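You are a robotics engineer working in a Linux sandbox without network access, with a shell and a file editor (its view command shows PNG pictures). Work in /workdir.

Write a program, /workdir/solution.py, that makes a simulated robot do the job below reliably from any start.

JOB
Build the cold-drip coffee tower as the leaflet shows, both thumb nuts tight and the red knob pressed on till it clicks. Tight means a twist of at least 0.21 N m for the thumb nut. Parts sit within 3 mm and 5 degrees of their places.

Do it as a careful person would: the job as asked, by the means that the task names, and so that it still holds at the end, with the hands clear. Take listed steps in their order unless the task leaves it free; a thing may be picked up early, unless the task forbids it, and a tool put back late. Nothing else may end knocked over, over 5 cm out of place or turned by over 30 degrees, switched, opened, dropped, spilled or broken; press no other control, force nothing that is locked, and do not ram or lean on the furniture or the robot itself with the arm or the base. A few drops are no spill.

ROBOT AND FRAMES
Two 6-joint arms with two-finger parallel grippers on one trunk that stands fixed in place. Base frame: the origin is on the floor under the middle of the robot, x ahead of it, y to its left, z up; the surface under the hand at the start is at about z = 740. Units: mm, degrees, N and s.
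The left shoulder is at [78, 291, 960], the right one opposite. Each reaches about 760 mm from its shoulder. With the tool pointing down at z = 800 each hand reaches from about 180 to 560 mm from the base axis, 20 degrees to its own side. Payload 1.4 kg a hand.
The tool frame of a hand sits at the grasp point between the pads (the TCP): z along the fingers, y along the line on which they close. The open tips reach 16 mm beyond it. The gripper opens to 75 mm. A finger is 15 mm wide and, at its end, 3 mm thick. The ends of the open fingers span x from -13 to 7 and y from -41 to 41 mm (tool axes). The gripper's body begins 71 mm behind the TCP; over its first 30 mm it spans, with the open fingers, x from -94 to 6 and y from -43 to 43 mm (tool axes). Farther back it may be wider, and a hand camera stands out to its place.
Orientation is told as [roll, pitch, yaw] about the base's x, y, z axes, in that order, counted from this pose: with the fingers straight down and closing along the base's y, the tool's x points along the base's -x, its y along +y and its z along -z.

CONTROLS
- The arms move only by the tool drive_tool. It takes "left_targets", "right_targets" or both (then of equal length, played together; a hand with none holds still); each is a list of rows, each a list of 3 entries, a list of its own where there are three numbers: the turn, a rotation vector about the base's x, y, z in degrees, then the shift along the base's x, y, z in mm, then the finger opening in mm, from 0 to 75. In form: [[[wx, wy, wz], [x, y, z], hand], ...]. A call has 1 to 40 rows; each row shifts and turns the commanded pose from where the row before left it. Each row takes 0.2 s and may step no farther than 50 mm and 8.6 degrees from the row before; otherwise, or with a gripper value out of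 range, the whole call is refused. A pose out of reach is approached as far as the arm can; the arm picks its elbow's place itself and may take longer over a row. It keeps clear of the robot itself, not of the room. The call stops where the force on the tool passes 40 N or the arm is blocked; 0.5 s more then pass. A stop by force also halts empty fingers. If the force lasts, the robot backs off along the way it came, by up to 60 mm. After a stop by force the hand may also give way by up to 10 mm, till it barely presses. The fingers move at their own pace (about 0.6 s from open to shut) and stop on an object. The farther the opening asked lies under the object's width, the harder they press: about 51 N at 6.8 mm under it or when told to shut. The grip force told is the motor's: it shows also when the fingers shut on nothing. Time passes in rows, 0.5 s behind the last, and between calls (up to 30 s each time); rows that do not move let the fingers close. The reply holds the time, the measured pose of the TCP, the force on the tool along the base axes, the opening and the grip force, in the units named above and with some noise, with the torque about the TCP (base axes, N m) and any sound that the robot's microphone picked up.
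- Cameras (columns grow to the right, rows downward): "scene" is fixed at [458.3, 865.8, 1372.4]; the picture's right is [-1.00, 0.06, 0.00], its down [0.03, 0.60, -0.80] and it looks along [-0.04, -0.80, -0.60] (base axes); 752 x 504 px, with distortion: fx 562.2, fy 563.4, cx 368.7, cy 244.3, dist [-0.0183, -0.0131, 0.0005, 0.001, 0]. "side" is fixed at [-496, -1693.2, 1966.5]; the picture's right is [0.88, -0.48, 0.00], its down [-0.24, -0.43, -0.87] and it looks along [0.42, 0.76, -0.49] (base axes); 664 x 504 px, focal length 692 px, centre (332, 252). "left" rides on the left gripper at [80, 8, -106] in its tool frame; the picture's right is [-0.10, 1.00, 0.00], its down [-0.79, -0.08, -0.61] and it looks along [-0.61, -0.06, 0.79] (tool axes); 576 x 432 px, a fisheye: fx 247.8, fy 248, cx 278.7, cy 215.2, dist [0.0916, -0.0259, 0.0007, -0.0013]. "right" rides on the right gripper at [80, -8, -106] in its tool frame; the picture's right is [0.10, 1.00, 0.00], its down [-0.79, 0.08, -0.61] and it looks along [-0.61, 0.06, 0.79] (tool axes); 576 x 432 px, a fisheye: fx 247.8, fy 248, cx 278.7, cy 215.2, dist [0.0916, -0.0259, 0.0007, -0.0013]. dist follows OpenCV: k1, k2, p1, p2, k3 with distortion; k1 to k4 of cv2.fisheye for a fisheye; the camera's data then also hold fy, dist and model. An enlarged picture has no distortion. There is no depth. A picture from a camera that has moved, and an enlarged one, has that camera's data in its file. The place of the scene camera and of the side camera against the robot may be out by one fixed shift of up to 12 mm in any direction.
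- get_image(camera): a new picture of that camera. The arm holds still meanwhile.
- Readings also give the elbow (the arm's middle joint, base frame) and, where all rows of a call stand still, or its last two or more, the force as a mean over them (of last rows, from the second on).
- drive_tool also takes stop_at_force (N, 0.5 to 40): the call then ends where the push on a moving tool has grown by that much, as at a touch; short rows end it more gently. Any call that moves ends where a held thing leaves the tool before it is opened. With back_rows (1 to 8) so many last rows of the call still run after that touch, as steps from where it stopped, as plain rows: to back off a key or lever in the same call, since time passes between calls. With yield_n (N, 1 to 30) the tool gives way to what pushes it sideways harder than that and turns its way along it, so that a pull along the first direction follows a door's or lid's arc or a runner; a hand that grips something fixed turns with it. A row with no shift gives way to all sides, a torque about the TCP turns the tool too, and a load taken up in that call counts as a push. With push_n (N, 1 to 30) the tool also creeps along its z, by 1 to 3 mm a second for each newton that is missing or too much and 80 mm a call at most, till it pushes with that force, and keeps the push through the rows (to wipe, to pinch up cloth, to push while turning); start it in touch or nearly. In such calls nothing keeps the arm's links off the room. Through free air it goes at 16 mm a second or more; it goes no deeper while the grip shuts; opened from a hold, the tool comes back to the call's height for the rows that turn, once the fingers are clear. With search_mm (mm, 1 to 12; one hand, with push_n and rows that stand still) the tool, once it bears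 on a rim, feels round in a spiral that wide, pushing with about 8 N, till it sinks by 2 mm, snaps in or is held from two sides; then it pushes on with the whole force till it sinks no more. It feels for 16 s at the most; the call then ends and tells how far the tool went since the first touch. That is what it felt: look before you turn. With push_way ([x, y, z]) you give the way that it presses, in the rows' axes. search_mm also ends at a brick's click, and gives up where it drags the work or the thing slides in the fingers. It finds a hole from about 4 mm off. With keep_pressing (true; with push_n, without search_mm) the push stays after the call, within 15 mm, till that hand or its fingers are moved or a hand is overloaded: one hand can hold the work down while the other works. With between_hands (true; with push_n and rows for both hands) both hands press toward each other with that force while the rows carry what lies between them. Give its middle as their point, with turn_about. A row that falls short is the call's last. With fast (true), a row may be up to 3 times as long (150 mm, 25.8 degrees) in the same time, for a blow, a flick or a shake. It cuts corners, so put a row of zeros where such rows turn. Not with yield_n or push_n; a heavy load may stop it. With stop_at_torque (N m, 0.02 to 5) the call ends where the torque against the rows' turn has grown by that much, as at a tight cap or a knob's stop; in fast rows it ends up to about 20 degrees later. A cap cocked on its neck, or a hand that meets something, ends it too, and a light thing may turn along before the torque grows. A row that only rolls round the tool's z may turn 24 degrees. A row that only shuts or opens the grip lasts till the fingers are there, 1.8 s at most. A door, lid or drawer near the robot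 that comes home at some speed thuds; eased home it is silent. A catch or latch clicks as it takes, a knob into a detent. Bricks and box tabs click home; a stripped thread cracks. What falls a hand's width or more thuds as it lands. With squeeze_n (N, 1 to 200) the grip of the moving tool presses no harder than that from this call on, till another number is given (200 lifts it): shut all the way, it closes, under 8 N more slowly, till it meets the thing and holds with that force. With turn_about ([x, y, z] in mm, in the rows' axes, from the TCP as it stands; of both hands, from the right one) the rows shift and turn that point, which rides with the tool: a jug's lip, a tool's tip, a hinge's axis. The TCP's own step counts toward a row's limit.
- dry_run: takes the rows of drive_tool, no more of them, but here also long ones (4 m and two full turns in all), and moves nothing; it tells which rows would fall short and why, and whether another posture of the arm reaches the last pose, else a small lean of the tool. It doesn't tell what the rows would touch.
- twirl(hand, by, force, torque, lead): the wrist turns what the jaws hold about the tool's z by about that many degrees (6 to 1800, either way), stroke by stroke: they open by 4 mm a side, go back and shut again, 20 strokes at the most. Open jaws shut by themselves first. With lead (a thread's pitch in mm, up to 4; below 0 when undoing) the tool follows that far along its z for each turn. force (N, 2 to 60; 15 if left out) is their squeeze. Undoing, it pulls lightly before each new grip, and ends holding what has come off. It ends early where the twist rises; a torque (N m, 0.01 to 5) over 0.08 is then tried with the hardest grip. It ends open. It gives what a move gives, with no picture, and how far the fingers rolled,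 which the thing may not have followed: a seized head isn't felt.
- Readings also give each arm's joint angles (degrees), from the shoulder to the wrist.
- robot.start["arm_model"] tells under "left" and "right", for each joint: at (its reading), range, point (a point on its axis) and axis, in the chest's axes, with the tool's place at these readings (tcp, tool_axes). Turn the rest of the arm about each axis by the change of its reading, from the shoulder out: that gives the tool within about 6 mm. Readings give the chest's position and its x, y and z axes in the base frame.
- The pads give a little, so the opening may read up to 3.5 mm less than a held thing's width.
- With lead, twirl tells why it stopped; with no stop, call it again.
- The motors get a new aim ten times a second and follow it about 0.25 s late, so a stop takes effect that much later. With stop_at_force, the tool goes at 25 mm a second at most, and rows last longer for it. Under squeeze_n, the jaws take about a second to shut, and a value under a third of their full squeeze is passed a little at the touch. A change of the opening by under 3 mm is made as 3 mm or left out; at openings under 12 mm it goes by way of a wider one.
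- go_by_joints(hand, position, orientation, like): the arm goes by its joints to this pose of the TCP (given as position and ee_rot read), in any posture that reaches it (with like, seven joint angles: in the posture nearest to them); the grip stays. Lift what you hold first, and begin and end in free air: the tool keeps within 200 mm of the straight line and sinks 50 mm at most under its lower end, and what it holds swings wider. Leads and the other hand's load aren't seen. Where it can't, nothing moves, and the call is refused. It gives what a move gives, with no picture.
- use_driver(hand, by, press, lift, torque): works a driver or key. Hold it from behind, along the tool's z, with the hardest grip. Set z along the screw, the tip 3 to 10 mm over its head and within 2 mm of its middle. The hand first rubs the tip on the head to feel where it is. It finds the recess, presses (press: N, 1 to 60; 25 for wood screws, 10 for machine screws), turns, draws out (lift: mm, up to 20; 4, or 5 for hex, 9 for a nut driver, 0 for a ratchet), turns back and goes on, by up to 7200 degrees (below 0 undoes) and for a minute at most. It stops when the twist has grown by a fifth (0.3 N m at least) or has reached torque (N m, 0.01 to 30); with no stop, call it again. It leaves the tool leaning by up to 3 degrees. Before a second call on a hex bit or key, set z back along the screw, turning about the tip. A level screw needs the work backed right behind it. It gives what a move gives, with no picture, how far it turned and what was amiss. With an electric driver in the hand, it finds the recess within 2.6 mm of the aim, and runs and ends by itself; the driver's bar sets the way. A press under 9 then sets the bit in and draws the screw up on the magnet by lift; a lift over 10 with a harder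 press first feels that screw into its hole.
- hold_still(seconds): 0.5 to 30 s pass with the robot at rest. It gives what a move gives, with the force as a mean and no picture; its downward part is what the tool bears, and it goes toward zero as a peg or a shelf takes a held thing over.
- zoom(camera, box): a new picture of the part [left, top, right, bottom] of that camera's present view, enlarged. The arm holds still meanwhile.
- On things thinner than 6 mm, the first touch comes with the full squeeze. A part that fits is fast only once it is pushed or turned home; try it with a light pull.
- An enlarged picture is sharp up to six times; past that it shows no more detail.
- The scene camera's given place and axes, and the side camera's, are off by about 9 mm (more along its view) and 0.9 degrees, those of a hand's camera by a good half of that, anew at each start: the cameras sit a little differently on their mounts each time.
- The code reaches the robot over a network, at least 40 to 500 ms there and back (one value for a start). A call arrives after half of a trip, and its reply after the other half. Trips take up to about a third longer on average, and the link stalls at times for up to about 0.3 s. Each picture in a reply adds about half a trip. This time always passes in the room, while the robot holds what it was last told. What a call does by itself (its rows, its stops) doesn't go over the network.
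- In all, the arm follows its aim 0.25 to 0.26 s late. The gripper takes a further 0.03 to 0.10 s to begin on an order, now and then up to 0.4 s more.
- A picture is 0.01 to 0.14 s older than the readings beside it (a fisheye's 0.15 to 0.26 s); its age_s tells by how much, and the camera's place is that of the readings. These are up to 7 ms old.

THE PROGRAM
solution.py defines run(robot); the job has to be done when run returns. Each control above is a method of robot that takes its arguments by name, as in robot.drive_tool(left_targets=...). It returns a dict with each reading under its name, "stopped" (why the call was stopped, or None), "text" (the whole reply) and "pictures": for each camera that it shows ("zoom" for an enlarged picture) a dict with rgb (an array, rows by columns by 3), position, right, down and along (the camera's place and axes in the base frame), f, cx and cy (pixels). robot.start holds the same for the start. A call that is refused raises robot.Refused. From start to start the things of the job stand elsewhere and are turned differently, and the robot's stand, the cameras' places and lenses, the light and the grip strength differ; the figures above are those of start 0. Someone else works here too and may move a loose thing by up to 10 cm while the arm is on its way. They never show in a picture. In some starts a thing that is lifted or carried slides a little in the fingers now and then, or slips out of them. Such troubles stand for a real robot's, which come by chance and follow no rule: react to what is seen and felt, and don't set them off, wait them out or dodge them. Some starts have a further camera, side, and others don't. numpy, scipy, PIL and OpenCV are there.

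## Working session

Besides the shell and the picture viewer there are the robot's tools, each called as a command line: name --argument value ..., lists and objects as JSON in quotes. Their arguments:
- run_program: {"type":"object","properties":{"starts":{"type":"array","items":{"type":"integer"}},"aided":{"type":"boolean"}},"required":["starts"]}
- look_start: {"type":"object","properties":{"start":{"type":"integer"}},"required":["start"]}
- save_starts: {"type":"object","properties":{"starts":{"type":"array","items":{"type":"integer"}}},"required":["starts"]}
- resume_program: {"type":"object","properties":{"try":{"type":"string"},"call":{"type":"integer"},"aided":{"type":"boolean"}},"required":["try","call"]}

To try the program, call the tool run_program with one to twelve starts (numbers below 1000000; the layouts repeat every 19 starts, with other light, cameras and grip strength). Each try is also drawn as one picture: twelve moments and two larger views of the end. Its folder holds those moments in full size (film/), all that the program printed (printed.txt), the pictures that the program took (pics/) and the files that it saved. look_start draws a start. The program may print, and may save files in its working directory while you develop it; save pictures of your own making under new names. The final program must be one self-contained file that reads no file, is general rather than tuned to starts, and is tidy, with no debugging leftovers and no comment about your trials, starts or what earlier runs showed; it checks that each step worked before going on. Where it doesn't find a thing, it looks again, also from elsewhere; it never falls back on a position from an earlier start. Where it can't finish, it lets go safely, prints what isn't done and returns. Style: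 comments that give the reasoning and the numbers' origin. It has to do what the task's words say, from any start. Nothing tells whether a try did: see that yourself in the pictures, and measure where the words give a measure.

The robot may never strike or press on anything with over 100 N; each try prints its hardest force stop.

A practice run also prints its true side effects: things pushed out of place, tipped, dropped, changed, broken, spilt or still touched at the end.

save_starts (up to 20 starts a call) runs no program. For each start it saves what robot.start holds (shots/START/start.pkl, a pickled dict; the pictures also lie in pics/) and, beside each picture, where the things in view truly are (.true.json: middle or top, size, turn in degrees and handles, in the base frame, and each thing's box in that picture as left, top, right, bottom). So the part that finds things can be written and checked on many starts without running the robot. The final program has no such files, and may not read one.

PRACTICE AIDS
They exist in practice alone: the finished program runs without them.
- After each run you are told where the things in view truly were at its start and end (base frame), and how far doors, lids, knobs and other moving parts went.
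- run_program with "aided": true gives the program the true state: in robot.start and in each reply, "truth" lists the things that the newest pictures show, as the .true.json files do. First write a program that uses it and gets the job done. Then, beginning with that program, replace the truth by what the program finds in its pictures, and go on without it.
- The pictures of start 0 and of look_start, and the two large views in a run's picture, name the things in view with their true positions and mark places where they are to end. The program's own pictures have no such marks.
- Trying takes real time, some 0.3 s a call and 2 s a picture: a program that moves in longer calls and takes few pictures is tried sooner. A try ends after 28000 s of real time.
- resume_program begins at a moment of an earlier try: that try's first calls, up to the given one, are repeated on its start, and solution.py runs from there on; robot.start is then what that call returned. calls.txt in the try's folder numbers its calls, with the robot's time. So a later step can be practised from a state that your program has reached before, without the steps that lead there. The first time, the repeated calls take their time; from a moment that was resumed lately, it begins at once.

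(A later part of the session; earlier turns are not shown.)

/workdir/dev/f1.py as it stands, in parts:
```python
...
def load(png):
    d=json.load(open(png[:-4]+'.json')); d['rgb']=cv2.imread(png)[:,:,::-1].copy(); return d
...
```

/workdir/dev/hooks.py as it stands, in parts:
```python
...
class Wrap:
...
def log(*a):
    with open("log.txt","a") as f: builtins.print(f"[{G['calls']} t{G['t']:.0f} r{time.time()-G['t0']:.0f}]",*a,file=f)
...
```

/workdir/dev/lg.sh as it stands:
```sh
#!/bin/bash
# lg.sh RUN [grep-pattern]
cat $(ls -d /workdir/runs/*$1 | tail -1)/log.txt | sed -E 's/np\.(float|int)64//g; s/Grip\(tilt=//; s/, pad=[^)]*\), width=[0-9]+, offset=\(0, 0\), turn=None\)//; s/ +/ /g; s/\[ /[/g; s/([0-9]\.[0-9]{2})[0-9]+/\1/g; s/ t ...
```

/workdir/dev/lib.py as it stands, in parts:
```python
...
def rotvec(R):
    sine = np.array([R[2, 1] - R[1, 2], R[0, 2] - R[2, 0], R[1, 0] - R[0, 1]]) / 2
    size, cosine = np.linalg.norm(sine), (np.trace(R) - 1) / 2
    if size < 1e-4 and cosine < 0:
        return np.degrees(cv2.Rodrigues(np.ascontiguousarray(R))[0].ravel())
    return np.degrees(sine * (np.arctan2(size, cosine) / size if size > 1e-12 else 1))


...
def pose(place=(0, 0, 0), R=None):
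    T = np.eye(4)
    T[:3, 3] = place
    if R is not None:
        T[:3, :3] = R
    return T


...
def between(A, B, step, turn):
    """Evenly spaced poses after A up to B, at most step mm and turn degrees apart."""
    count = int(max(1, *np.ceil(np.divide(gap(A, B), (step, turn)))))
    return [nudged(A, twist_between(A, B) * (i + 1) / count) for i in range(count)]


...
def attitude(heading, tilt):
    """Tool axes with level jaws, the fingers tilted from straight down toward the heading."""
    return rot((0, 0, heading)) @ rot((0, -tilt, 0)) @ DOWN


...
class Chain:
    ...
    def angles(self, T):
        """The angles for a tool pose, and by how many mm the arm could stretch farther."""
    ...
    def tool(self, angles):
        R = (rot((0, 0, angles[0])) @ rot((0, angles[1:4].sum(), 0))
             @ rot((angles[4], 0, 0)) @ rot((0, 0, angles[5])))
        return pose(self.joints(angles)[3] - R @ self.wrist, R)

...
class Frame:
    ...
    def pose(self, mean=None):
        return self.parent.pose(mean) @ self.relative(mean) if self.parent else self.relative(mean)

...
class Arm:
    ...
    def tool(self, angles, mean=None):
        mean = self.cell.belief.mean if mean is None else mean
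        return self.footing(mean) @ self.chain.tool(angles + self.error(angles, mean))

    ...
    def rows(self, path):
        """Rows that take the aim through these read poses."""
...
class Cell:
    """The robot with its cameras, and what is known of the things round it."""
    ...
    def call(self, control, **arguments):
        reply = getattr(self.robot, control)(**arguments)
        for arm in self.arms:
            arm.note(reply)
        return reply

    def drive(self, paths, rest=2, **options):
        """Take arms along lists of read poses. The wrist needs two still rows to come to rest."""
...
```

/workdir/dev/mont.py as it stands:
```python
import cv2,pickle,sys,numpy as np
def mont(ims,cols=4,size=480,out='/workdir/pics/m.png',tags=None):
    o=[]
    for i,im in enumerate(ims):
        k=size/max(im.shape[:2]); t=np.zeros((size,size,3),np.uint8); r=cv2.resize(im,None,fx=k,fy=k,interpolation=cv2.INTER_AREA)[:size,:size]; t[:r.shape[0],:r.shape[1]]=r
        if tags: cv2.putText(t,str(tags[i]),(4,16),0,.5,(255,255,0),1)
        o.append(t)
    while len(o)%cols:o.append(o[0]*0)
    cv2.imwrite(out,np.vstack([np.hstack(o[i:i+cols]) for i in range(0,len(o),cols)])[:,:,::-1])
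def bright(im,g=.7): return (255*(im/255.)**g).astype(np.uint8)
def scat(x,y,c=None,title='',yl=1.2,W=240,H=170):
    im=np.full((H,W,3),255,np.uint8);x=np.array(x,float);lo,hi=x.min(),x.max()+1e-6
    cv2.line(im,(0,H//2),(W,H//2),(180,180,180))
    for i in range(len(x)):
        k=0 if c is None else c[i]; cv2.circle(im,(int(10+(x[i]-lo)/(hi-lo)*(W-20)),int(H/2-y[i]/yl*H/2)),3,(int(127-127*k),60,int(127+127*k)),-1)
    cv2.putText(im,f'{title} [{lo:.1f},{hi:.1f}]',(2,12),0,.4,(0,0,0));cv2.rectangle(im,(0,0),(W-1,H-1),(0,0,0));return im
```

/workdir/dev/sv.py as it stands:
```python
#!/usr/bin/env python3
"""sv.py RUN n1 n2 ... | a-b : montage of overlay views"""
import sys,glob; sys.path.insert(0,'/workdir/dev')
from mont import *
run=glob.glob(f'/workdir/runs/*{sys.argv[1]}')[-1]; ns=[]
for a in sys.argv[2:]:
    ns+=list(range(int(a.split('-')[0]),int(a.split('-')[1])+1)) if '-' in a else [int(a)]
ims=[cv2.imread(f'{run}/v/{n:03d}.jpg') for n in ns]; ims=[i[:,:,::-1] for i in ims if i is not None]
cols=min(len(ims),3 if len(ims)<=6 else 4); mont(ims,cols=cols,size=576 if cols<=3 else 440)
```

```bash
cd /workdir; dev/lg.sh 018_start0 | tail -14; echo; dev/lg.sh 018_start3 | grep -A24 "CP long 1"; echo;  dev/lg.sh 018_start10 | grep -A400 "CP shelf 1" | grep -v " ok q" | cut -c1-130
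```

```text
[202 r450] v 81 R carafe ok q0.73 s1.0 n519 d[1.7 -0.4 -0.4] [0. -0.2 -0. ]
[204 r453] v 82 R carafe ok q0.71 s1.4 n512 d[0.7 1.3 -0.2] [-0. -0. 0.1]
[204 r453] take miss [-1.3 0.03 -8.19]
[205 r454] take miss [-1.76 -2.18 -0.44]
[206 r455] take miss [1.89 0.27 2.43]
[208 r459] closed 54.0 [0.01 0.09 -0.71 0.16 -0.67 0. ]
[211 r475] observer True
[212 r477] v 83 L base BAD q0.59 s1.5 n313 d[-1.9 3.4 0.9] [0.3 0.2 -0.5]
[212 r477] v 83 L base BAD q0.54 s0.9 n313 d[-2.4 3.2 0.6] [0.2 0.2 -0.6]
[213 r478] v 84 R base BAD q0.44 s2.0 n578 d[-0.7 5.1 -1.9] [0.6 0.2 1.8]
[213 r478] v 84 R base BAD q0.55 s2.3 n578 d[-4.1 5.7 -1. ] [0.6 -0.2 1.9]
[213 r478] inspect [0.47 2.14 19.24] lean 0.3 yaw 88.7
[213 r478] TROUBLE carafe the carafe is not as it should be in the fingers
[213 r478] CP trouble

[105 r240] CP long 1
[105 r240] plan long 1 20.2 left (68, tip=73, (0), (-60))
[108 r247] v 53 L long 1 ok q0.83 s0.8 n47 d[-2.9 -0.9 0.2] [0. 0. 0.5]
[110 r250] v 54 L long 1 ok q0.99 s2.4 n132 d[2.6 0.6 -0.6] [-0.1 0.1 -0.3]
[113 r252] take miss [-1.24 -0.82 -7.58]
[114 r253] take miss [-1.81 -0.33 -5.29]
[115 r254] take miss [-0.22 0.37 -0.45]
[116 r256] closed 17.0 [0.5 0.37 -0.03 0.02 -0.69 -0.19]
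[120 r280] observer True
[121 r281] v 55 R base ok q0.91 s0.4 n43 d[0.6 -0.3 0.8] [-0.1 -0.1 -0.1]
[121 r281] v 55 R long 1 ok q0.99 s1.7 n115 d[-3.3 1.5 -3.1] [0.1 0.1 0.2]
[122 r283] v 56 L base ok q0.83 s0.7 n16 d[1.3 -0.4 -0.4] [0. -0.1 0.2]
[122 r283] v 56 L long 1 ok q0.99 s0.9 n128 d[-0.2 -0.2 -0.2] [-0.1 -0. 0. ]
[122 r283] inspect [0.09 2.48 15.39] lean 0.7 yaw 26.4
[125 r287] v 57 R base ok q0.96 s0.4 n34 d[-0.1 0.3 0.1] [0. 0. -0.]
[125 r288] v 57 R long 1 ok q1.00 s1.8 n126 d[-0.5 0.6 0.2] [0.1 0. 0. ]
[126 r289] inspect [-0.93 0.13 3.11] lean 0.3 yaw 26.8
[127 r290] centre [0.05 0.54 2.58]
[128 r291] centre [0.05 0.54 2.58]
[129 r293] centre [-0.44 -0.16 1.98]
[130 r296] down [0.83 -1.06 -1.7 ] [-1.4, 3.5, 1.1]
[131 r297] v 59 R base ok q0.99 s1.1 n31 d[-2.3 3. -0. ] [-0. 0.1 -0.7]
[131 r297] v 59 R long 1 ok q1.00 s0.5 n125 d[0. 0.1 -0. ] [0. 0.1 -0. ]
[132 r298] inspect [4.7 0.33 -1.28] lean 0.8 yaw 27.7
[133 r301] down [3.79 0.41 -2. ] [-1.2, 2.6, 1.4]

[203 r452] CP shelf 1
[203 r452] plan shelf 1 15.4 left (25, tip=2.5, pad=(1.5, 0, 12), width=56, offset=(0, 0), turn=0), (64.92), (-86.64))
[209 r465] take miss [-0.1 -1.09 -8.61]
[210 r467] take miss [1.99 1.29 0.78]
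[211 r468] take miss [1.91 0.75 0.44]
[213 r472] closed 55.4 [1.15 1.69 -0.58 0.92 -0.7 -0.19]
[216 r493] observer True
[218 r496] inspect [-0.43 3.74 16.25] lean 1.0 yaw 0.2
[222 r502] inspect [-1.65 -0.64 2.88] lean 0.3 yaw -0.3
[223 r503] centre [-0.01 0.19 2.82]
[224 r506] down [0.53 -0.09 -0.34] [-1.6, 1.6, 3.7]
[226 r509] inspect [-0.57 -0.98 0.22] lean 0.5 yaw 0.0
[227 r512] down [0.75 -1.07 -0.52] [-1.2, 1.4, 12.6]
[229 r515] inspect [-0.31 -1.48 0.04] lean 0.5 yaw 0.0
[230 r518] down [0.36 -1.68 -1.05] [-3.8, 5.7, 18.4]
[232 r521] inspect [-0.53 -1.8 0.24] lean 0.7 yaw 0.1
[236 r530] v 93 R shelf 1 BAD q0.86 s5.4 n299 d[-0.3 -0.1 -2.1] [-0.2 0.4 -0. ]
[237 r532] inspect [-0.1 0.8 0.32] lean 0.8 yaw 0.2
[238 r534] centre [-1.02 2.39 1.81]
[239 r536] centre [1.18 -0.08 4.16]
[240 r537] centre [0.64 -0.18 4.03]
[241 r539] centre [-0.22 -1.01 3.29]
[242 r540] centre [-0.88 1.08 1.06]
[243 r542] down [0.41 0.53 -5.01] [-0.7, 1.5, -2.3]
[245 r545] inspect [-0.31 0.22 -4.57] lean 1.6 yaw 0.1
[245 r545] CP gates
[246 r547] STOPPED drive_tool stopped in row 5 (left hand): the force on the tool changed by as much as was asked; the commanded p
[246 r547] lowered [0.28 0.12 92.68] [-2.2, 1.9, -0.3]
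[247 r555] lowered [0.79 1.82 0.95] [0.4, -0.5, 0.1]
[248 r557] STOPPED drive_tool stopped in row 4 (left hand): the force on the tool changed by as much as was asked; the commanded p
[248 r557] seated [0.94 1.19 0.14] [-1.6, -0.2, 2.8]
[250 r560] DONE shelf 1 [287.66 -2.59 863.5 ] truth [([450.0, 339.0, 746.0], -84.0, 0), ([280.0, -5.0, 864.0], 94.0, 0)] base [([2
[250 r560] CP cup
[250 r561] plan cup 19.3 left (35, tip=44, (0), (-75))
[258 r574] take miss [-0.37 -0.48 -7.89]
[259 r576] take miss [-0.7 0.02 0.87]
[260 r577] closed 56.2 [0.09 0.02 -1.11 0.21 -0.49 -0.07]
[263 r591] observer True
[265 r594] inspect [-0.14 7.7 19.47] lean 0.5 yaw 12.7
[268 r598] inspect [-0.6 -2.01 3.49] lean 0.1 yaw 10.9
[269 r600] centre [-0.09 -0.48 1.71]
[270 r601] centre [-0.29 -0.17 1.42]
[271 r604] down [-0.01 0.83 -3.66] [-1.6, 1.2, -0.5]
[273 r608] v 104 L base BAD q0.58 s1.6 n294 d[0. -0.4 -0.2] [-0. 0. 0.1]
[273 r608] v 104 L shelf 1 BAD q0.60 s1.6 n243 d[-0.1 0.1 -0.2] [0. -0. -0.1]
[273 r608] inspect [-0.98 -1.87 -3.75] lean 1.2 yaw 10.7
[273 r608] CP gates
[274 r612] lowered [1.03 -0.22 0.8 ] [-0.7, -0.1, 1.1]
[275 r614] STOPPED drive_tool stopped in row 4 (left hand): the force on the tool changed by as much as was asked; the commanded p
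[275 r614] seated [1.2 -0.86 0.41] [-1.7, 0.8, 1.8]
[277 r617] DONE cup [288.68 0. 876.54] truth [([280.0, -5.0, 877.0], -75.0, 0)] base [([280.0, -5.0, 852.0], -87.0, 0)]
[277 r617] CP mesh
[277 r617] plan mesh 21.8 right (24, tip=19, (-15), (60))
[283 r627] take miss [0.64 0.45 -8.8 ]
[284 r628] take miss [-0.43 0.23 -0.17]
[285 r630] closed 11.3 [0.5 0.12 -0.03 -0.05 -1.31 0.62]
[289 r650] observer True
[291 r653] inspect [3.78 2.22 14.21] lean 0.8 yaw -33.9
[295 r659] inspect [0.36 1.36 4.77] lean 0.3 yaw -33.5
[296 r661] centre [-0.64 -0.67 2.83]
[297 r662] centre [0.82 -0.45 2.86]
[298 r664] centre [0.15 0.11 3.23]
[299 r667] down [1.51 1.39 -4.01] [-0.8, -1.5, -0.4]
[300 r668] v 111 L cup BAD q0.52 s1.2 n189 d[0.1 0.1 0. ] [0.1 0. 0. ]
[301 r670] v 112 R cup BAD q0.49 s2.7 n226 d[0.2 0.1 0.2] [0. -0. 0.]
[301 r670] inspect [0.78 2.88 -3.52] lean 0.9 yaw -33.3
[301 r670] CP gates
[302 r677] lowered [-3.25 -2.41 0.11] [0.1, 0.4, 0.1]
[303 r680] seated [-2.06 -2.43 -0.48] [0.2, -1.0, 2.1]
[305 r684] DONE mesh [288.98 -0.54 886.47] truth [([278.0, -6.0, 887.0], 139.0, 0)] base [([280.0, -5.0, 852.0], -87.0, 0)]
[305 r684] CP short 2
[305 r684] plan short 2 22.0 left (45, tip=45, (0), (-45))
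[314 r704] take miss [-0.3 -0.34 -7.12]
[315 r705] take miss [-1.13 -0.16 -3.53]
[316 r706] take miss [0.18 0.27 0.87]
[317 r708] closed 17.2 [-0.73 0.27 -0.5 0. -0.71 -0.36]
[321 r733] observer True
[323 r736] v 116 L base BAD q0.53 s2.0 n369 d[-0.3 3.3 -0.4] [0.3 -0. -0.2]
[323 r736] v 116 L base BAD q0.48 s1.3 n369 d[-0.8 3.1 -0.8] [0.2 -0.1 -0.1]
[323 r736] inspect [-1.45 1.1 17.51] lean 0.1 yaw 41.6
[327 r742] inspect [0.35 0.71 1.9 ] lean 0.2 yaw 44.3
[328 r744] centre [0.17 0.49 1.92]
[329 r746] centre [0.06 0.27 2.12]
[330 r748] down [-0.08 -0.04 -3.3 ] [-0.7, 1.0, -1.6]
[332 r750] v 120 L base BAD q0.59 s2.5 n322 d[-0.8 0.5 0.1] [0. 0. -0.1]
[332 r750] inspect [-0.03 0.57 -2.77] lean 1.0 yaw 44.3
[332 r750] CP gates
[333 r759] lowered [-0.5 0.72 -0.08] [-0.2, 0.8, 0.6]
[334 r761] STOPPED drive_tool stopped in row 3 (left hand): the force on the tool changed by as much as was asked; the commanded p
[334 r761] seated [-0.21 0.58 0.12] [-2.5, 1.9, 2.6]
[336 r764] DONE short 2 [284.94 59.36 904.5 ] truth [([541.0, 349.0, 785.0], -89.0, 0), ([276.0, 57.0, 905.0], -134.0, 0)] base [(
[336 r764] CP short 1
[336 r764] plan short 1 21.4 left (45, tip=45, (0), (-60))
[341 r774] take miss [-1.07 -0.32 -8.75]
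[342 r774] take miss [0.54 0.56 0.97]
[343 r775] take miss [-1.03 -0.58 -0.29]
[345 r777] closed 17.2 [0.72 -0.28 -0.44 -0.07 -0.71 -0.27]
[349 r795] observer True
[351 r797] inspect [-4.13 -2.46 17.15] lean 0.8 yaw 28.1
[355 r802] inspect [-0.73 -0.57 3.61] lean 0.4 yaw 28.8
[356 r803] centre [0.54 -0.42 2.71]
[357 r804] centre [0.54 -0.33 2.61]
[358 r806] centre [0.46 -0.44 1.82]
[359 r808] centre [0.57 -0.35 2.13]
[360 r809] centre [-0.17 -0.42 3.09]
[361 r811] down [1.67 -2.8 -1.06] [-0.4, 0.3, -0.4]
[363 r814] inspect [1.43 -2.81 0.3 ] lean 0.2 yaw 29.0
[364 r816] down [2.43 -1.85 -3.95] [-0.5, 0.0, -1.3]
[366 r819] inspect [1.32 -2.66 -4.43] lean 0.3 yaw 29.1
[366 r819] CP gates
[367 r827] lowered [2.82 -3.4 4.37] [1.3, -0.8, 1.1]
[368 r829] lowered [2.71 -3.3 1.26] [1.1, -4.6, 1.1]
[369 r832] STOPPED drive_tool stopped in row 3 (left hand): the force on the tool changed by as much as was asked; the commanded p
[369 r832] seated [2.28 -5.07 1.74] [-0.8, 1.1, 2.0]
[370 r834] STOPPED drive_tool stopped in row 4 (left hand): the force on the tool changed by as much as was asked; the commanded p
[370 r834] seated [2.79 -5.47 1.73] [-1.7, 1.8, 1.7]
[371 r836] seated [2.55 -5.55 1.07] [-3.8, 6.0, 5.9]
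[373 r840] DONE short 1 [287.63 -62.98 904.5 ] truth [([284.0, -67.0, 905.0], -149.0, 0), ([274.0, 56.0, 905.0], -134.0, 0)] base 
[373 r840] CP disc
[373 r840] plan disc 18.0 right (35, tip=8.5, (30), (60))
[381 r854] take miss [-0.13 0.53 -7.16]
[382 r855] take miss [0.83 0.59 0.44]
[383 r857] closed 53.8 [-1.09 0.09 0.2 -0.06 -1. -0.14]
[386 r869] observer True
[388 r872] v 134 R base BAD q0.45 s2.2 n634 d[-0. 2.2 0.2] [0.1 0.1 0.5]
[388 r872] v 134 R base BAD q0.40 s1.6 n634 d[-0.6 2.2 0.5] [-0.1 0.2 0.1]
[388 r872] inspect [2.53 1.69 13.49] lean 0.7 yaw -31.6
[391 r876] v 135 L base BAD q0.57 s0.3 n874 d[-0.2 -0.1 -0. ] [0. 0. 0.3]
[391 r876] v 135 L base BAD q0.57 s0.3 n874 d[-0.1 -0.2 0. ] [0. 0. 0.5]
[392 r878] v 136 R base BAD q0.52 s1.7 n537 d[-1.6 1.5 0.3] [0. 0.3 -0.9]
[392 r878] v 136 R base BAD q0.51 s1.7 n537 d[-1.6 1.5 0.3] [0. 0.3 -0.9]
[392 r878] inspect [-0.44 0.57 4.35] lean 0.3 yaw -30.9
[392 r878] TROUBLE disc the disc is not as it should be in the fingers
[392 r878] CP trouble
```

```bash
cd /workdir; dev/lg.sh 018_start10 | grep -E "^\[(35[4-5]|36[2-6]) " | cut -c1-110; python3 dev/sv.py 018_start10 125 126 127 128 135 136
```

```text
[354 r801] v 125 R base ok q0.65 s0.7 n389 d[-0.3 -0.3 -0. ] [-0.1 0.1 0. ]
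[354 r801] v 125 R short 1 ok q0.73 s1.1 n102 d[-0.3 0.3 -0.2] [-0. -0.2 0.1]
[355 r802] v 126 L base ok q0.92 s2.0 n36 d[1.5 -0.5 -0.3] [-0. -0.1 0.1]
[355 r802] v 126 L short 1 ok q0.73 s1.1 n123 d[0. -0.1 -0.1] [-0.1 -0.1 0. ]
[355 r802] inspect [-0.73 -0.57 3.61] lean 0.4 yaw 28.8
[362 r812] v 127 R base ok q0.66 s0.6 n396 d[-0.1 0.1 -0. ] [-0. 0. 0.]
[362 r812] v 127 R short 1 ok q0.70 s1.7 n103 d[-0.5 0.4 0.7] [0. 0.4 0.1]
[363 r814] v 128 L base ok q0.91 s1.0 n36 d[0.7 -0.1 -0.1] [0. -0.1 0. ]
[363 r814] v 128 L short 1 ok q0.74 s1.2 n122 d[-0.1 -0. -0.3] [-0. 0. 0.]
[363 r814] inspect [1.43 -2.81 0.3 ] lean 0.2 yaw 29.0
[364 r816] down [2.43 -1.85 -3.95] [-0.5, 0.0, -1.3]
[365 r817] v 129 R base ok q0.67 s0.4 n420 d[-0.1 0. -0. ] [-0. 0. 0.]
[365 r817] v 129 R short 1 ok q0.75 s1.6 n102 d[-0.6 0. -0.8] [-0. 0.1 0. ]
[366 r819] v 130 L base ok q0.87 s2.0 n32 d[0.5 -0.2 -0.1] [0. -0. 0.1]
[366 r819] v 130 L short 1 ok q0.79 s0.4 n130 d[-0. -0. -0.1] [-0. -0. 0.]
[366 r819] inspect [1.32 -2.66 -4.43] lean 0.3 yaw 29.1
[366 r819] CP gates
```

View /workdir/pics/m.png

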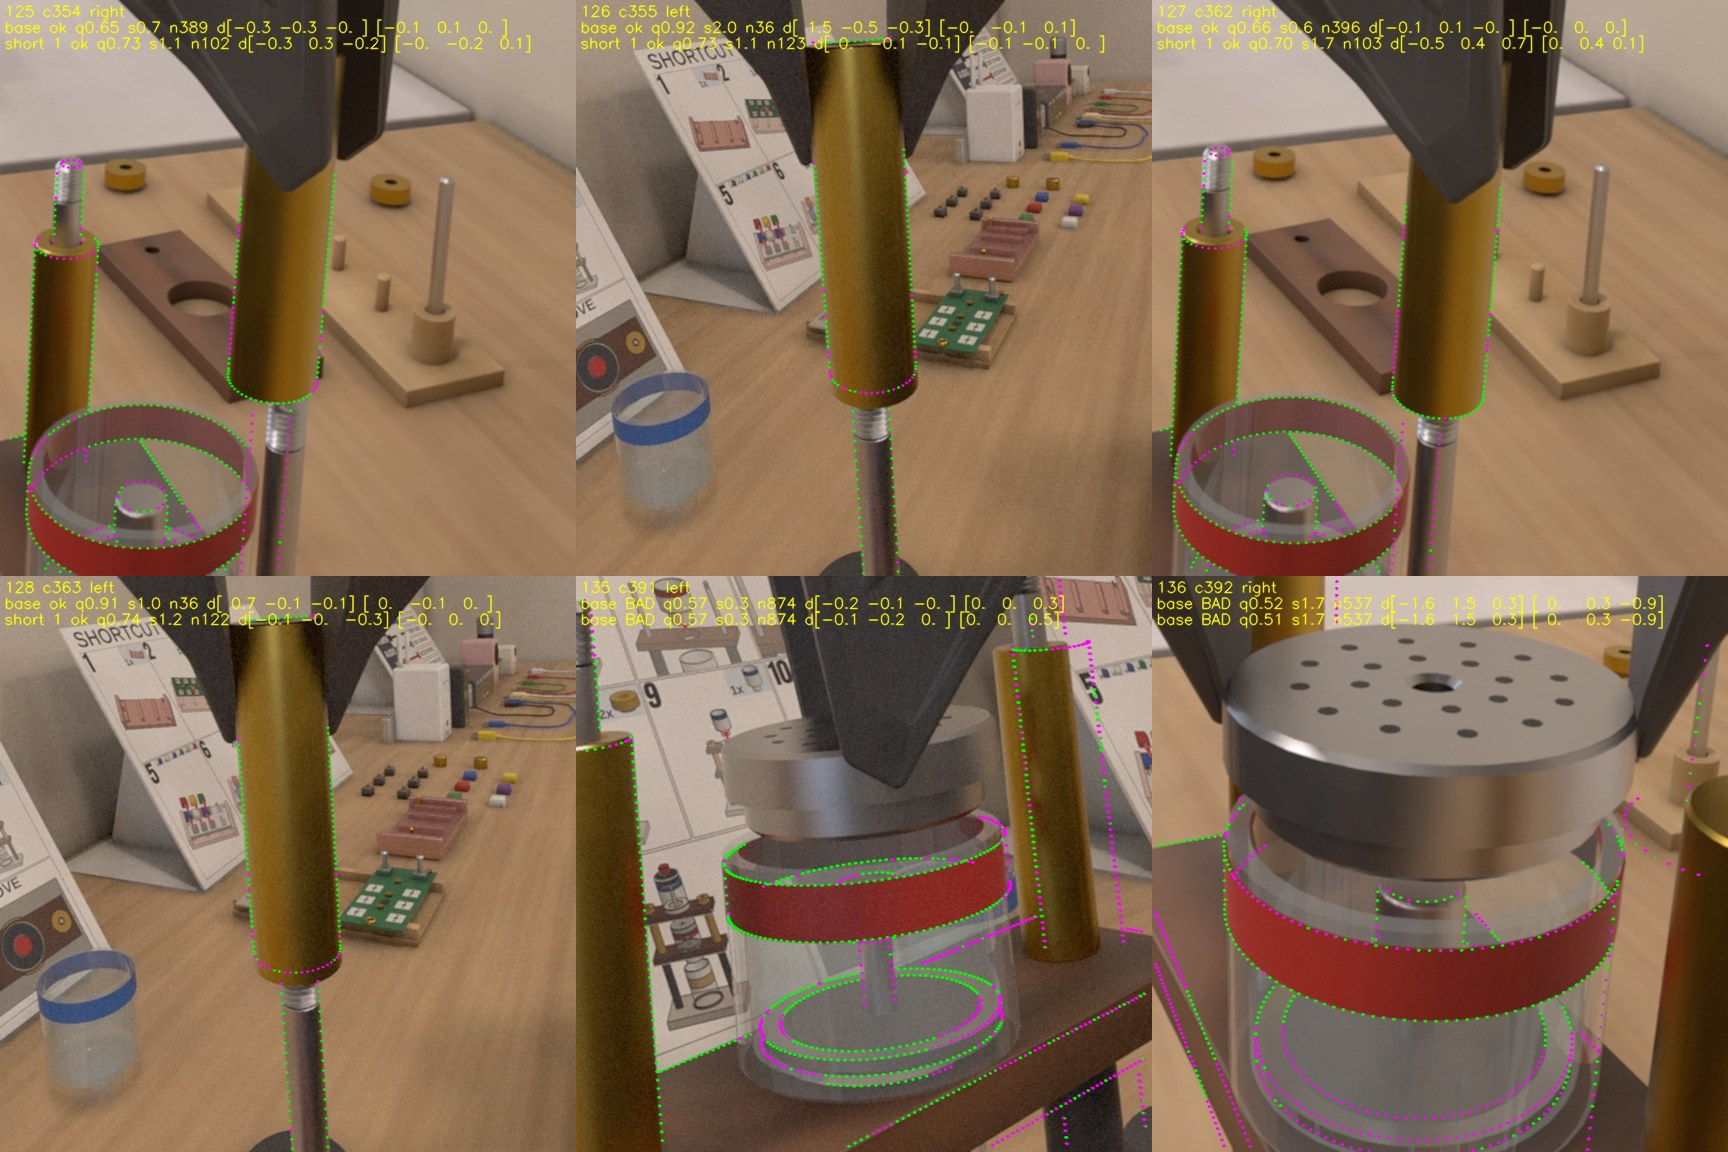

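```bash
cd /workdir; cat > solution.py <<'E'
import sys; sys.path.insert(0,'/workdir/dev')
from hooks import *
def run(robot):
    robot=Wrap(robot); cell=Cell(robot); rng=np.random.default_rng(0); data=[]
    cell.drive({a:between(a.aim,pose((300,a.sign*130,1030),attitude(-a.sign*40,35)),25,6) for a in cell.arms},rest=4)
    A={a:a.chain.angles(a.aim)[0] for a in cell.arms}; A0={a:A[a].copy() for a in A}
    for mode in ('plain','long','slow','dither','onesided'):
        for k in range(36):
            paths={}; old={a:(A[a].copy(),a.angles.copy()) for a in A}
            for a in A:
                d=np.r_[rng.normal(0,.3,3),0,0,0]-0.2*(A[a]-A0[a]); B=A[a]+d; w=np.array([1,1,1,0,0,0.])
                seq={'plain':[B],'long':[B]*5,'slow':[A[a]+d*s for s in (.2,.4,.6,.8,1)],'dither':[B+w*s for s in(.6,-.5,.4,-.3,.2,-.1,0)],'onesided':[B+w*s for s in (.8,.8,.6,.4,.2,0)]}[mode]
                paths[a]=[a.chain.tool(x) for x in seq]; A[a]=B
            r=cell.drive(paths,rest=2)
            for a in A: data.append((mode,a.side,*old[a],A[a].copy(),a.angles.copy(),r[a.side+'_contact_force']))
    pickle.dump(data,open('jit.pkl','wb'))
E
```

```text
(no output)
```

run_program --starts '[10]' --aided true

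```text
start 10: the program ran to its end; ended at 370 s after 181 calls; force stops 0; side effects: none; picture: runs/019_start10/film.png
truly, at the start (base frame, mm): dripper base middle [370.0, 101.0, 852.0], turned -78.0 degrees; long spacer middle [540.0, 449.0, 800.0], turned -90.0 degrees; short spacer middle [540.0, 349.0, 785.0], turned -90.0 degrees; walnut shelf middle [450.0, 339.0, 746.0], turned -84.0 degrees; long spacer middle [540.0, 399.0, 800.0], turned -90.0 degrees; short spacer middle [541.0, 299.0, 785.0], turned -90.0 degrees; walnut shelf middle [335.0, 333.0, 746.0], turned -115.0 degrees; coffee carafe middle [549.0, 39.0, 777.0], turned -107.0 degrees; filter cup middle [530.0, 177.0, 773.0], turned 0.0 degrees; mesh filter middle [367.0, -320.0, 754.0], turned 64.0 degrees; shower disc middle [324.0, -67.0, 748.0], turned -115.0 degrees; seat collar middle [475.0, -82.0, 748.0], turned -43.0 degrees; water reservoir middle [508.0, -237.0, 779.0], turned -83.0 degrees; valve rod middle [541.0, 249.0, 799.0], turned -90.0 degrees; reservoir lid middle [365.0, -213.0, 748.0], turned 52.0 degrees; thumb nut middle [467.0, 516.0, 747.0], turned -89.0 degrees
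truly, at the end (base frame, mm): dripper base middle [370.0, 101.0, 852.0], turned -78.0 degrees; long spacer middle [540.0, 449.0, 800.0], turned -90.0 degrees; short spacer middle [540.0, 349.0, 785.0], turned -90.0 degrees; walnut shelf middle [450.0, 339.0, 746.0], turned -84.0 degrees; long spacer middle [540.0, 399.0, 800.0], turned -90.0 degrees; short spacer middle [541.0, 299.0, 785.0], turned -90.0 degrees; walnut shelf middle [335.0, 333.0, 746.0], turned -115.0 degrees; coffee carafe middle [549.0, 39.0, 777.0], turned -107.0 degrees; filter cup middle [530.0, 177.0, 773.0], turned 0.0 degrees; mesh filter middle [367.0, -320.0, 754.0], turned 64.0 degrees; shower disc middle [324.0, -67.0, 748.0], turned -115.0 degrees; seat collar middle [475.0, -82.0, 748.0], turned -43.0 degrees; water reservoir middle [508.0, -237.0, 779.0], turned -83.0 degrees; valve rod middle [541.0, 249.0, 799.0], turned -90.0 degrees; reservoir lid middle [365.0, -213.0, 748.0], turned 52.0 degrees; thumb nut middle [467.0, 516.0, 747.0], turned -89.0 degrees
```

```bash
cd /workdir; cat > /tmp/a.py <<'E'
import sys; sys.path.insert(0,'/workdir/dev')
from hooks import *; from mont import *
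D=pickle.load(open('/workdir/runs/019_start10/jit.pkl','rb')); rows=[]
for mode in ('plain','long','slow','dither','onesided'):
  row=[]
  for side in('left','right'):
    d=[x for x in D if x[0]==mode and x[1]==side][1:]; a0,r0,a1,r1=(np.array([x[i] for x in d]) for i in (2,3,4,5))
    e=r1-a1; print(mode,side,'err mean',e.mean(0),'sd',e.std(0),'step err sd',((r1-r0)-(a1-a0)).std(0)[:3])
    for j in range(3): row.append(scat((a1-r0)[:,j]+e.mean(0)[j],e[:,j]-e.mean(0)[j],None,f'{mode} {side[0]} j{j}',yl=.5))
  rows.append(np.hstack(row))
cv2.imwrite('/workdir/pics/m.png',np.vstack(rows))
E
python3 /tmp/a.py
```

```text
plain left err mean [-0.06  0.12 -0.09  0.26  0.14  0.2 ] sd [0.11 0.17 0.19 0.04 0.09 0.07] step err sd [0.14 0.23 0.19]
plain right err mean [ 0.05  0.05 -0.09  0.3  -0.1  -0.22] sd [0.09 0.17 0.16 0.13 0.06 0.06] step err sd [0.1  0.21 0.23]
long left err mean [ 0.    0.16 -0.12  0.17  0.1   0.09] sd [0.11 0.17 0.18 0.05 0.07 0.04] step err sd [0.13 0.19 0.17]
long right err mean [-0.07 -0.02  0.04  0.15 -0.03 -0.13] sd [0.13 0.17 0.17 0.05 0.05 0.04] step err sd [0.16 0.18 0.18]
slow left err mean [-0.03  0.    0.04  0.07  0.07  0.11] sd [0.12 0.17 0.15 0.08 0.05 0.04] step err sd [0.12 0.25 0.16]
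slow right err mean [-0.06 -0.12  0.05  0.11 -0.02 -0.13] sd [0.13 0.19 0.17 0.04 0.06 0.04] step err sd [0.14 0.29 0.23]
dither left err mean [-0.13  0.04  0.03 -0.16  0.06  0.14] sd [0.11 0.16 0.22 0.06 0.05 0.04] step err sd [0.11 0.14 0.18]
dither right err mean [-0.03 -0.27 -0.12  0.29 -0.01 -0.12] sd [0.07 0.11 0.13 0.14 0.05 0.03] step err sd [0.11 0.13 0.12]
onesided left err mean [-0.33  0.67 -0.64 -0.16  0.01 -0.07] sd [0.25 0.15 0.3  0.06 0.09 0.12] step err sd [0.15 0.17 0.18]
onesided right err mean [ 0.24  0.06 -0.7   0.8   0.   -0.08] sd [0.13 0.15 0.27 0.21 0.07 0.06] step err sd [0.1  0.13 0.19]
```

View /workdir/pics/m.png

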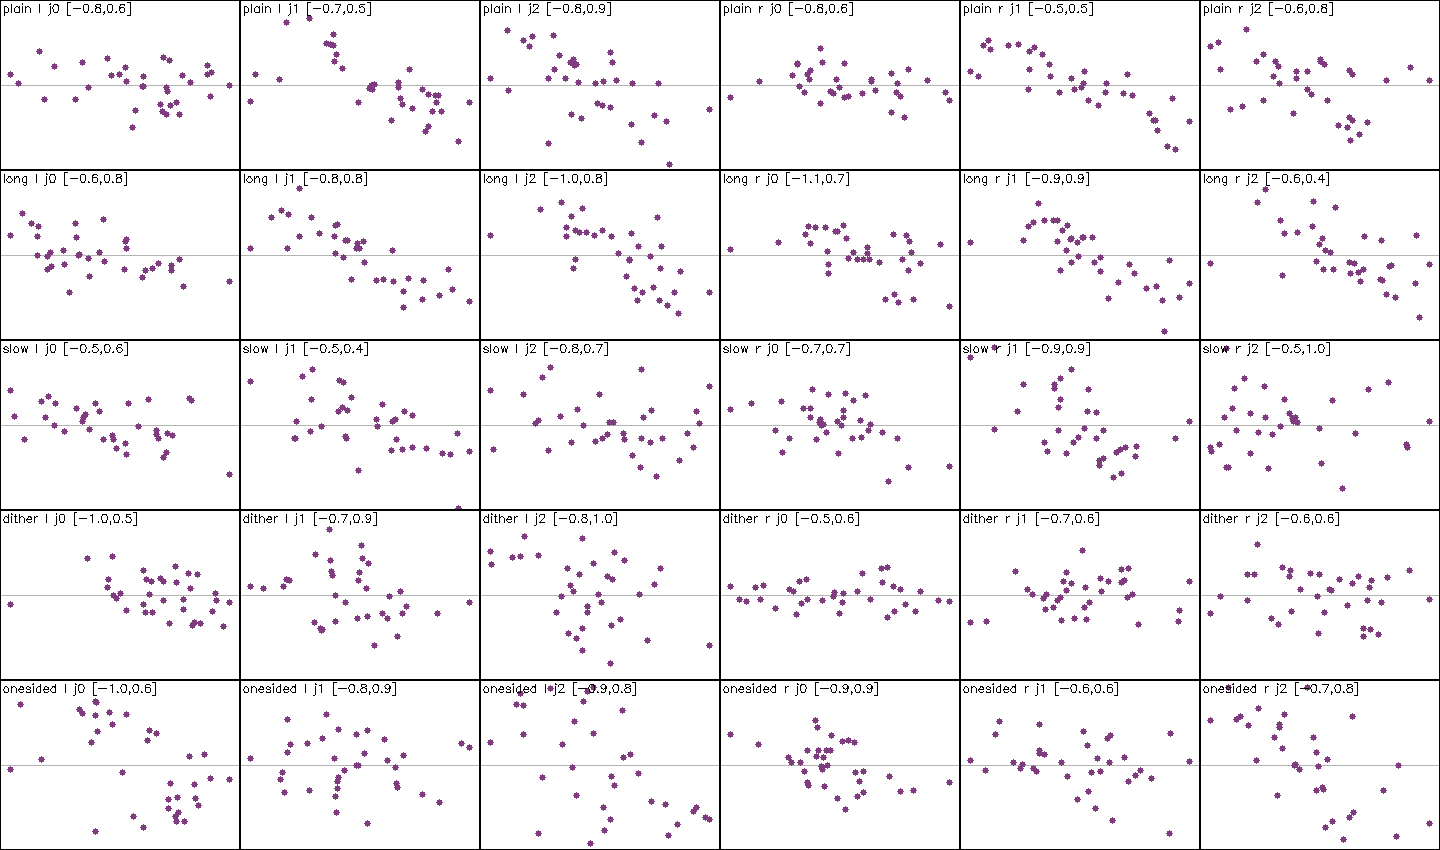

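```bash
cd /workdir; cat > solution.py <<'E'
import sys; sys.path.insert(0,'/workdir/dev')
from hooks import *
def run(robot):
    robot=Wrap(robot); cell=Cell(robot); a=cell.arms[0]
    cell.drive({a:between(a.aim,pose((300,a.sign*130,1030),attitude(-a.sign*40,35)),25,6) for a in cell.arms},rest=4)
    def t(w,s,n):
        p=a.read; r=cell.call('drive_tool',left_targets=[[list(w),list(s),75]]*n+[[[0,0,0],[0,0,0],75]]*2); log(w,s,n,'->',a.read[:3,3]-p[:3,3],rotvec(a.read[:3,:3]@p[:3,:3].T)); return r
    t((0,0,0),(1,0,0),5)
    for s in (0.04,0.14,0.3,0.44,0.6): t((0,0,0),(s,0,0),38)
    t((0,1,0),(0,0,0),3)
    for s in (0.014,0.04,0.07,0.14): r=t((0,s,0),(0,0,0),38)
    log(r['text'])
    for k in range(14): t((0,0,0),(0,0,-.5),1)
    for k in range(8): t((0,0,0),(0,0,0),1)
E
```

```text
(no output)
```

run_program --starts '[10]' --aided true

```text
start 10: the program ran to its end; ended at 114 s after 34 calls; force stops 0; side effects: none; picture: runs/020_start10/film.png
truly, at the start (base frame, mm): dripper base middle [370.0, 101.0, 852.0], turned -78.0 degrees; long spacer middle [540.0, 449.0, 800.0], turned -90.0 degrees; short spacer middle [540.0, 349.0, 785.0], turned -90.0 degrees; walnut shelf middle [450.0, 339.0, 746.0], turned -84.0 degrees; long spacer middle [540.0, 399.0, 800.0], turned -90.0 degrees; short spacer middle [541.0, 299.0, 785.0], turned -90.0 degrees; walnut shelf middle [335.0, 333.0, 746.0], turned -115.0 degrees; coffee carafe middle [549.0, 39.0, 777.0], turned -107.0 degrees; filter cup middle [530.0, 177.0, 773.0], turned 0.0 degrees; mesh filter middle [367.0, -320.0, 754.0], turned 64.0 degrees; shower disc middle [324.0, -67.0, 748.0], turned -115.0 degrees; seat collar middle [475.0, -82.0, 748.0], turned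 -43.0 degrees; water reservoir middle [508.0, -237.0, 779.0], turned -83.0 degrees; valve rod middle [541.0, 249.0, 799.0], turned -90.0 degrees; reservoir lid middle [365.0, -213.0, 748.0], turned 52.0 degrees; thumb nut middle [467.0, 516.0, 747.0], turned -89.0 degrees
truly, at the end (base frame, mm): dripper base middle [370.0, 101.0, 852.0], turned -78.0 degrees; long spacer middle [540.0, 449.0, 800.0], turned -90.0 degrees; short spacer middle [540.0, 349.0, 785.0], turned -90.0 degrees; walnut shelf middle [450.0, 339.0, 746.0], turned -84.0 degrees; long spacer middle [540.0, 399.0, 800.0], turned -90.0 degrees; short spacer middle [541.0, 299.0, 785.0], turned -90.0 degrees; walnut shelf middle [335.0, 333.0, 746.0], turned -115.0 degrees; coffee carafe middle [549.0, 39.0, 777.0], turned -107.0 degrees; filter cup middle [530.0, 177.0, 773.0], turned 0.0 degrees; mesh filter middle [367.0, -320.0, 754.0], turned 64.0 degrees; shower disc middle [324.0, -67.0, 748.0], turned -115.0 degrees; seat collar middle [475.0, -82.0, 748.0], turned -43.0 degrees; water reservoir middle [508.0, -237.0, 779.0], turned -83.0 degrees; valve rod middle [541.0, 249.0, 799.0], turned -90.0 degrees; reservoir lid middle [365.0, -213.0, 748.0], turned 52.0 degrees; thumb nut middle [467.0, 516.0, 747.0], turned -89.0 degrees
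```

```bash
cd /workdir; W=400 dev/lg.sh 020_start10
```

```text
[2 r4] (0, 0, 0) (1, 0, 0) 5 -> [4.3 -0.2 -0.3] [0. 0.13 0.34]
[3 r8] (0, 0, 0) (0.04, 0, 0) 38 -> [0.5 -0.3 0.6] [-0. -0.13 0.16]
[4 r13] (0, 0, 0) (0.14, 0, 0) 38 -> [3.4 0. 0.2] [-0.06 -0.08 0.2 ]
[5 r17] (0, 0, 0) (0.3, 0, 0) 38 -> [12. 1.6 -0.1] [0.38 -0.19 0.28]
[6 r21] (0, 0, 0) (0.44, 0, 0) 38 -> [15.7 -0.4 -0.7] [0. 0.13 -0.06]
[7 r27] (0, 0, 0) (0.6, 0, 0) 38 -> [22.4 0.4 1. ] [-0.06 -0.08 0.1 ]
[8 r28] (0, 1, 0) (0, 0, 0) 3 -> [4.1 -2.1 1.5] [-0.47 1.93 -0.05]
[9 r33] (0, 0.01, 0) (0, 0, 0) 38 -> [-0.2 -0.3 0.4] [-0.08 0.7 -0.13]
[10 r38] (0, 0.04, 0) (0, 0, 0) 38 -> [0.1 -0.4 -0.2] [0.03 1. -0.07]
[11 r43] (0, 0.07, 0) (0, 0, 0) 38 -> [0.4 0.2 -0.1] [-0.15 2.76 -0.07]
[12 r48] (0, 0.14, 0) (0, 0, 0) 38 -> [-0.5 0.6 -0.3] [0.24 5.15 0.22]
[12 r48] t: 86.5
left_position: [360.1, 130.1, 1030.3]
left_ee_rot: [-8.4, -25.4, -35.3]
left_contact_force: [-1.1, -0.4, -0.7]
left_mean force: [-1.05, -0.02, -0.67]
left_torque: [-0.02, -0.08, 0.02]
left_grip_width: 74.9
left_grip_force: 0.1
left_joint angles: [24.6, 4.3, 0.0, 89.8, 62.4, 77.2, -9.9]
left_elbow: [96.1, 283.1, 1223.1]
right_position: [298.7, -129.9, 1030.5]
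right_ee_rot: [0.0, -34.7, 40.4]
right_contact_force: [0.1, -0.3, 0.2]
right_mean force: [-0.04, 0.28, -0.14]
right_torque: [0.0, 0.01, 0.02]
right_grip_width: 74.9
right_grip_force: 0.1
right_joint angles: [34.2, -16.7, 0.0, 111.3, 50.9, 86.5, -5.0]
right_elbow: [14.2, -331.9, 1213.0]
left joints allow a turn about the tool's z of: [110.0, -130.0]
chest position: [0.0, 0.1, 960.0]
chest axes: [[1.0, 0.0, 0.0], [0.0, 1.0, 0.0], [0.0, 0.0, 1.0]]
[13 r49] (0, 0, 0) (0, 0, -0.5) 1 -> [0. 0. 0.] [0. 0. 0.]
[14 r50] (0, 0, 0) (0, 0, -0.5) 1 -> [0. 0. 0.] [0. 0. 0.]
[15 r50] (0, 0, 0) (0, 0, -0.5) 1 -> [0.1 0. -1. ] [-0.03 0.27 0.01]
[16 r51] (0, 0, 0) (0, 0, -0.5) 1 -> [-0.4 0.1 -0.5] [0.06 0.08 -0.1 ]
[17 r52] (0, 0, 0) (0, 0, -0.5) 1 -> [0. 0.1 -0.2] [-0. 0. 0.1]
[18 r53] (0, 0, 0) (0, 0, -0.5) 1 -> [-0.5 0.2 -0.4] [-0.02 0.13 -0.04]
[19 r54] (0, 0, 0) (0, 0, -0.5) 1 -> [-0.2 0.3 -1.4] [0.12 0.16 -0. ]
[20 r55] (0, 0, 0) (0, 0, -0.5) 1 -> [-0.9 0.5 -0.7] [0.04 0.22 -0.04]
[21 r56] (0, 0, 0) (0, 0, -0.5) 1 -> [0. 0. -0.1] [0. 0. 0.]
[22 r56] (0, 0, 0) (0, 0, -0.5) 1 -> [-0.3 0.3 -1.4] [0.12 0.16 0.1 ]
[23 r57] (0, 0, 0) (0, 0, -0.5) 1 -> [-0.1 0. -0.1] [0. 0. 0.]
[24 r58] (0, 0, 0) (0, 0, -0.5) 1 -> [0.2 -0.4 0. ] [-0.06 -0.08 -0.1 ]
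[25 r59] (0, 0, 0) (0, 0, -0.5) 1 -> [-0.5 0.3 -1.8] [0.12 0.16 0. ]
[26 r60] (0, 0, 0) (0, 0, -0.5) 1 -> [0. -0.1 0. ] [0. 0. 0.]
[27 r60] (0, 0, 0) (0, 0, 0) 1 -> [0. 0. 0.] [0. 0. 0.]
[28 r61] (0, 0, 0) (0, 0, 0) 1 -> [0. 0. 0.] [0. 0. 0.]
[29 r62] (0, 0, 0) (0, 0, 0) 1 -> [0. 0. 0.] [0. 0. 0.]
[30 r63] (0, 0, 0) (0, 0, 0) 1 -> [0. 0. 0.] [0. 0. 0.]
[31 r64] (0, 0, 0) (0, 0, 0) 1 -> [0. 0. 0.] [0. 0. 0.]
[32 r64] (0, 0, 0) (0, 0, 0) 1 -> [0.1 0. 0.1] [-0.06 -0.08 -0. ]
[33 r65] (0, 0, 0) (0, 0, 0) 1 -> [0. 0. 0.] [0. 0. 0.]
[34 r66] (0, 0, 0) (0, 0, 0) 1 -> [0. 0. 0.] [-0.07 0.05 -0.04]
```

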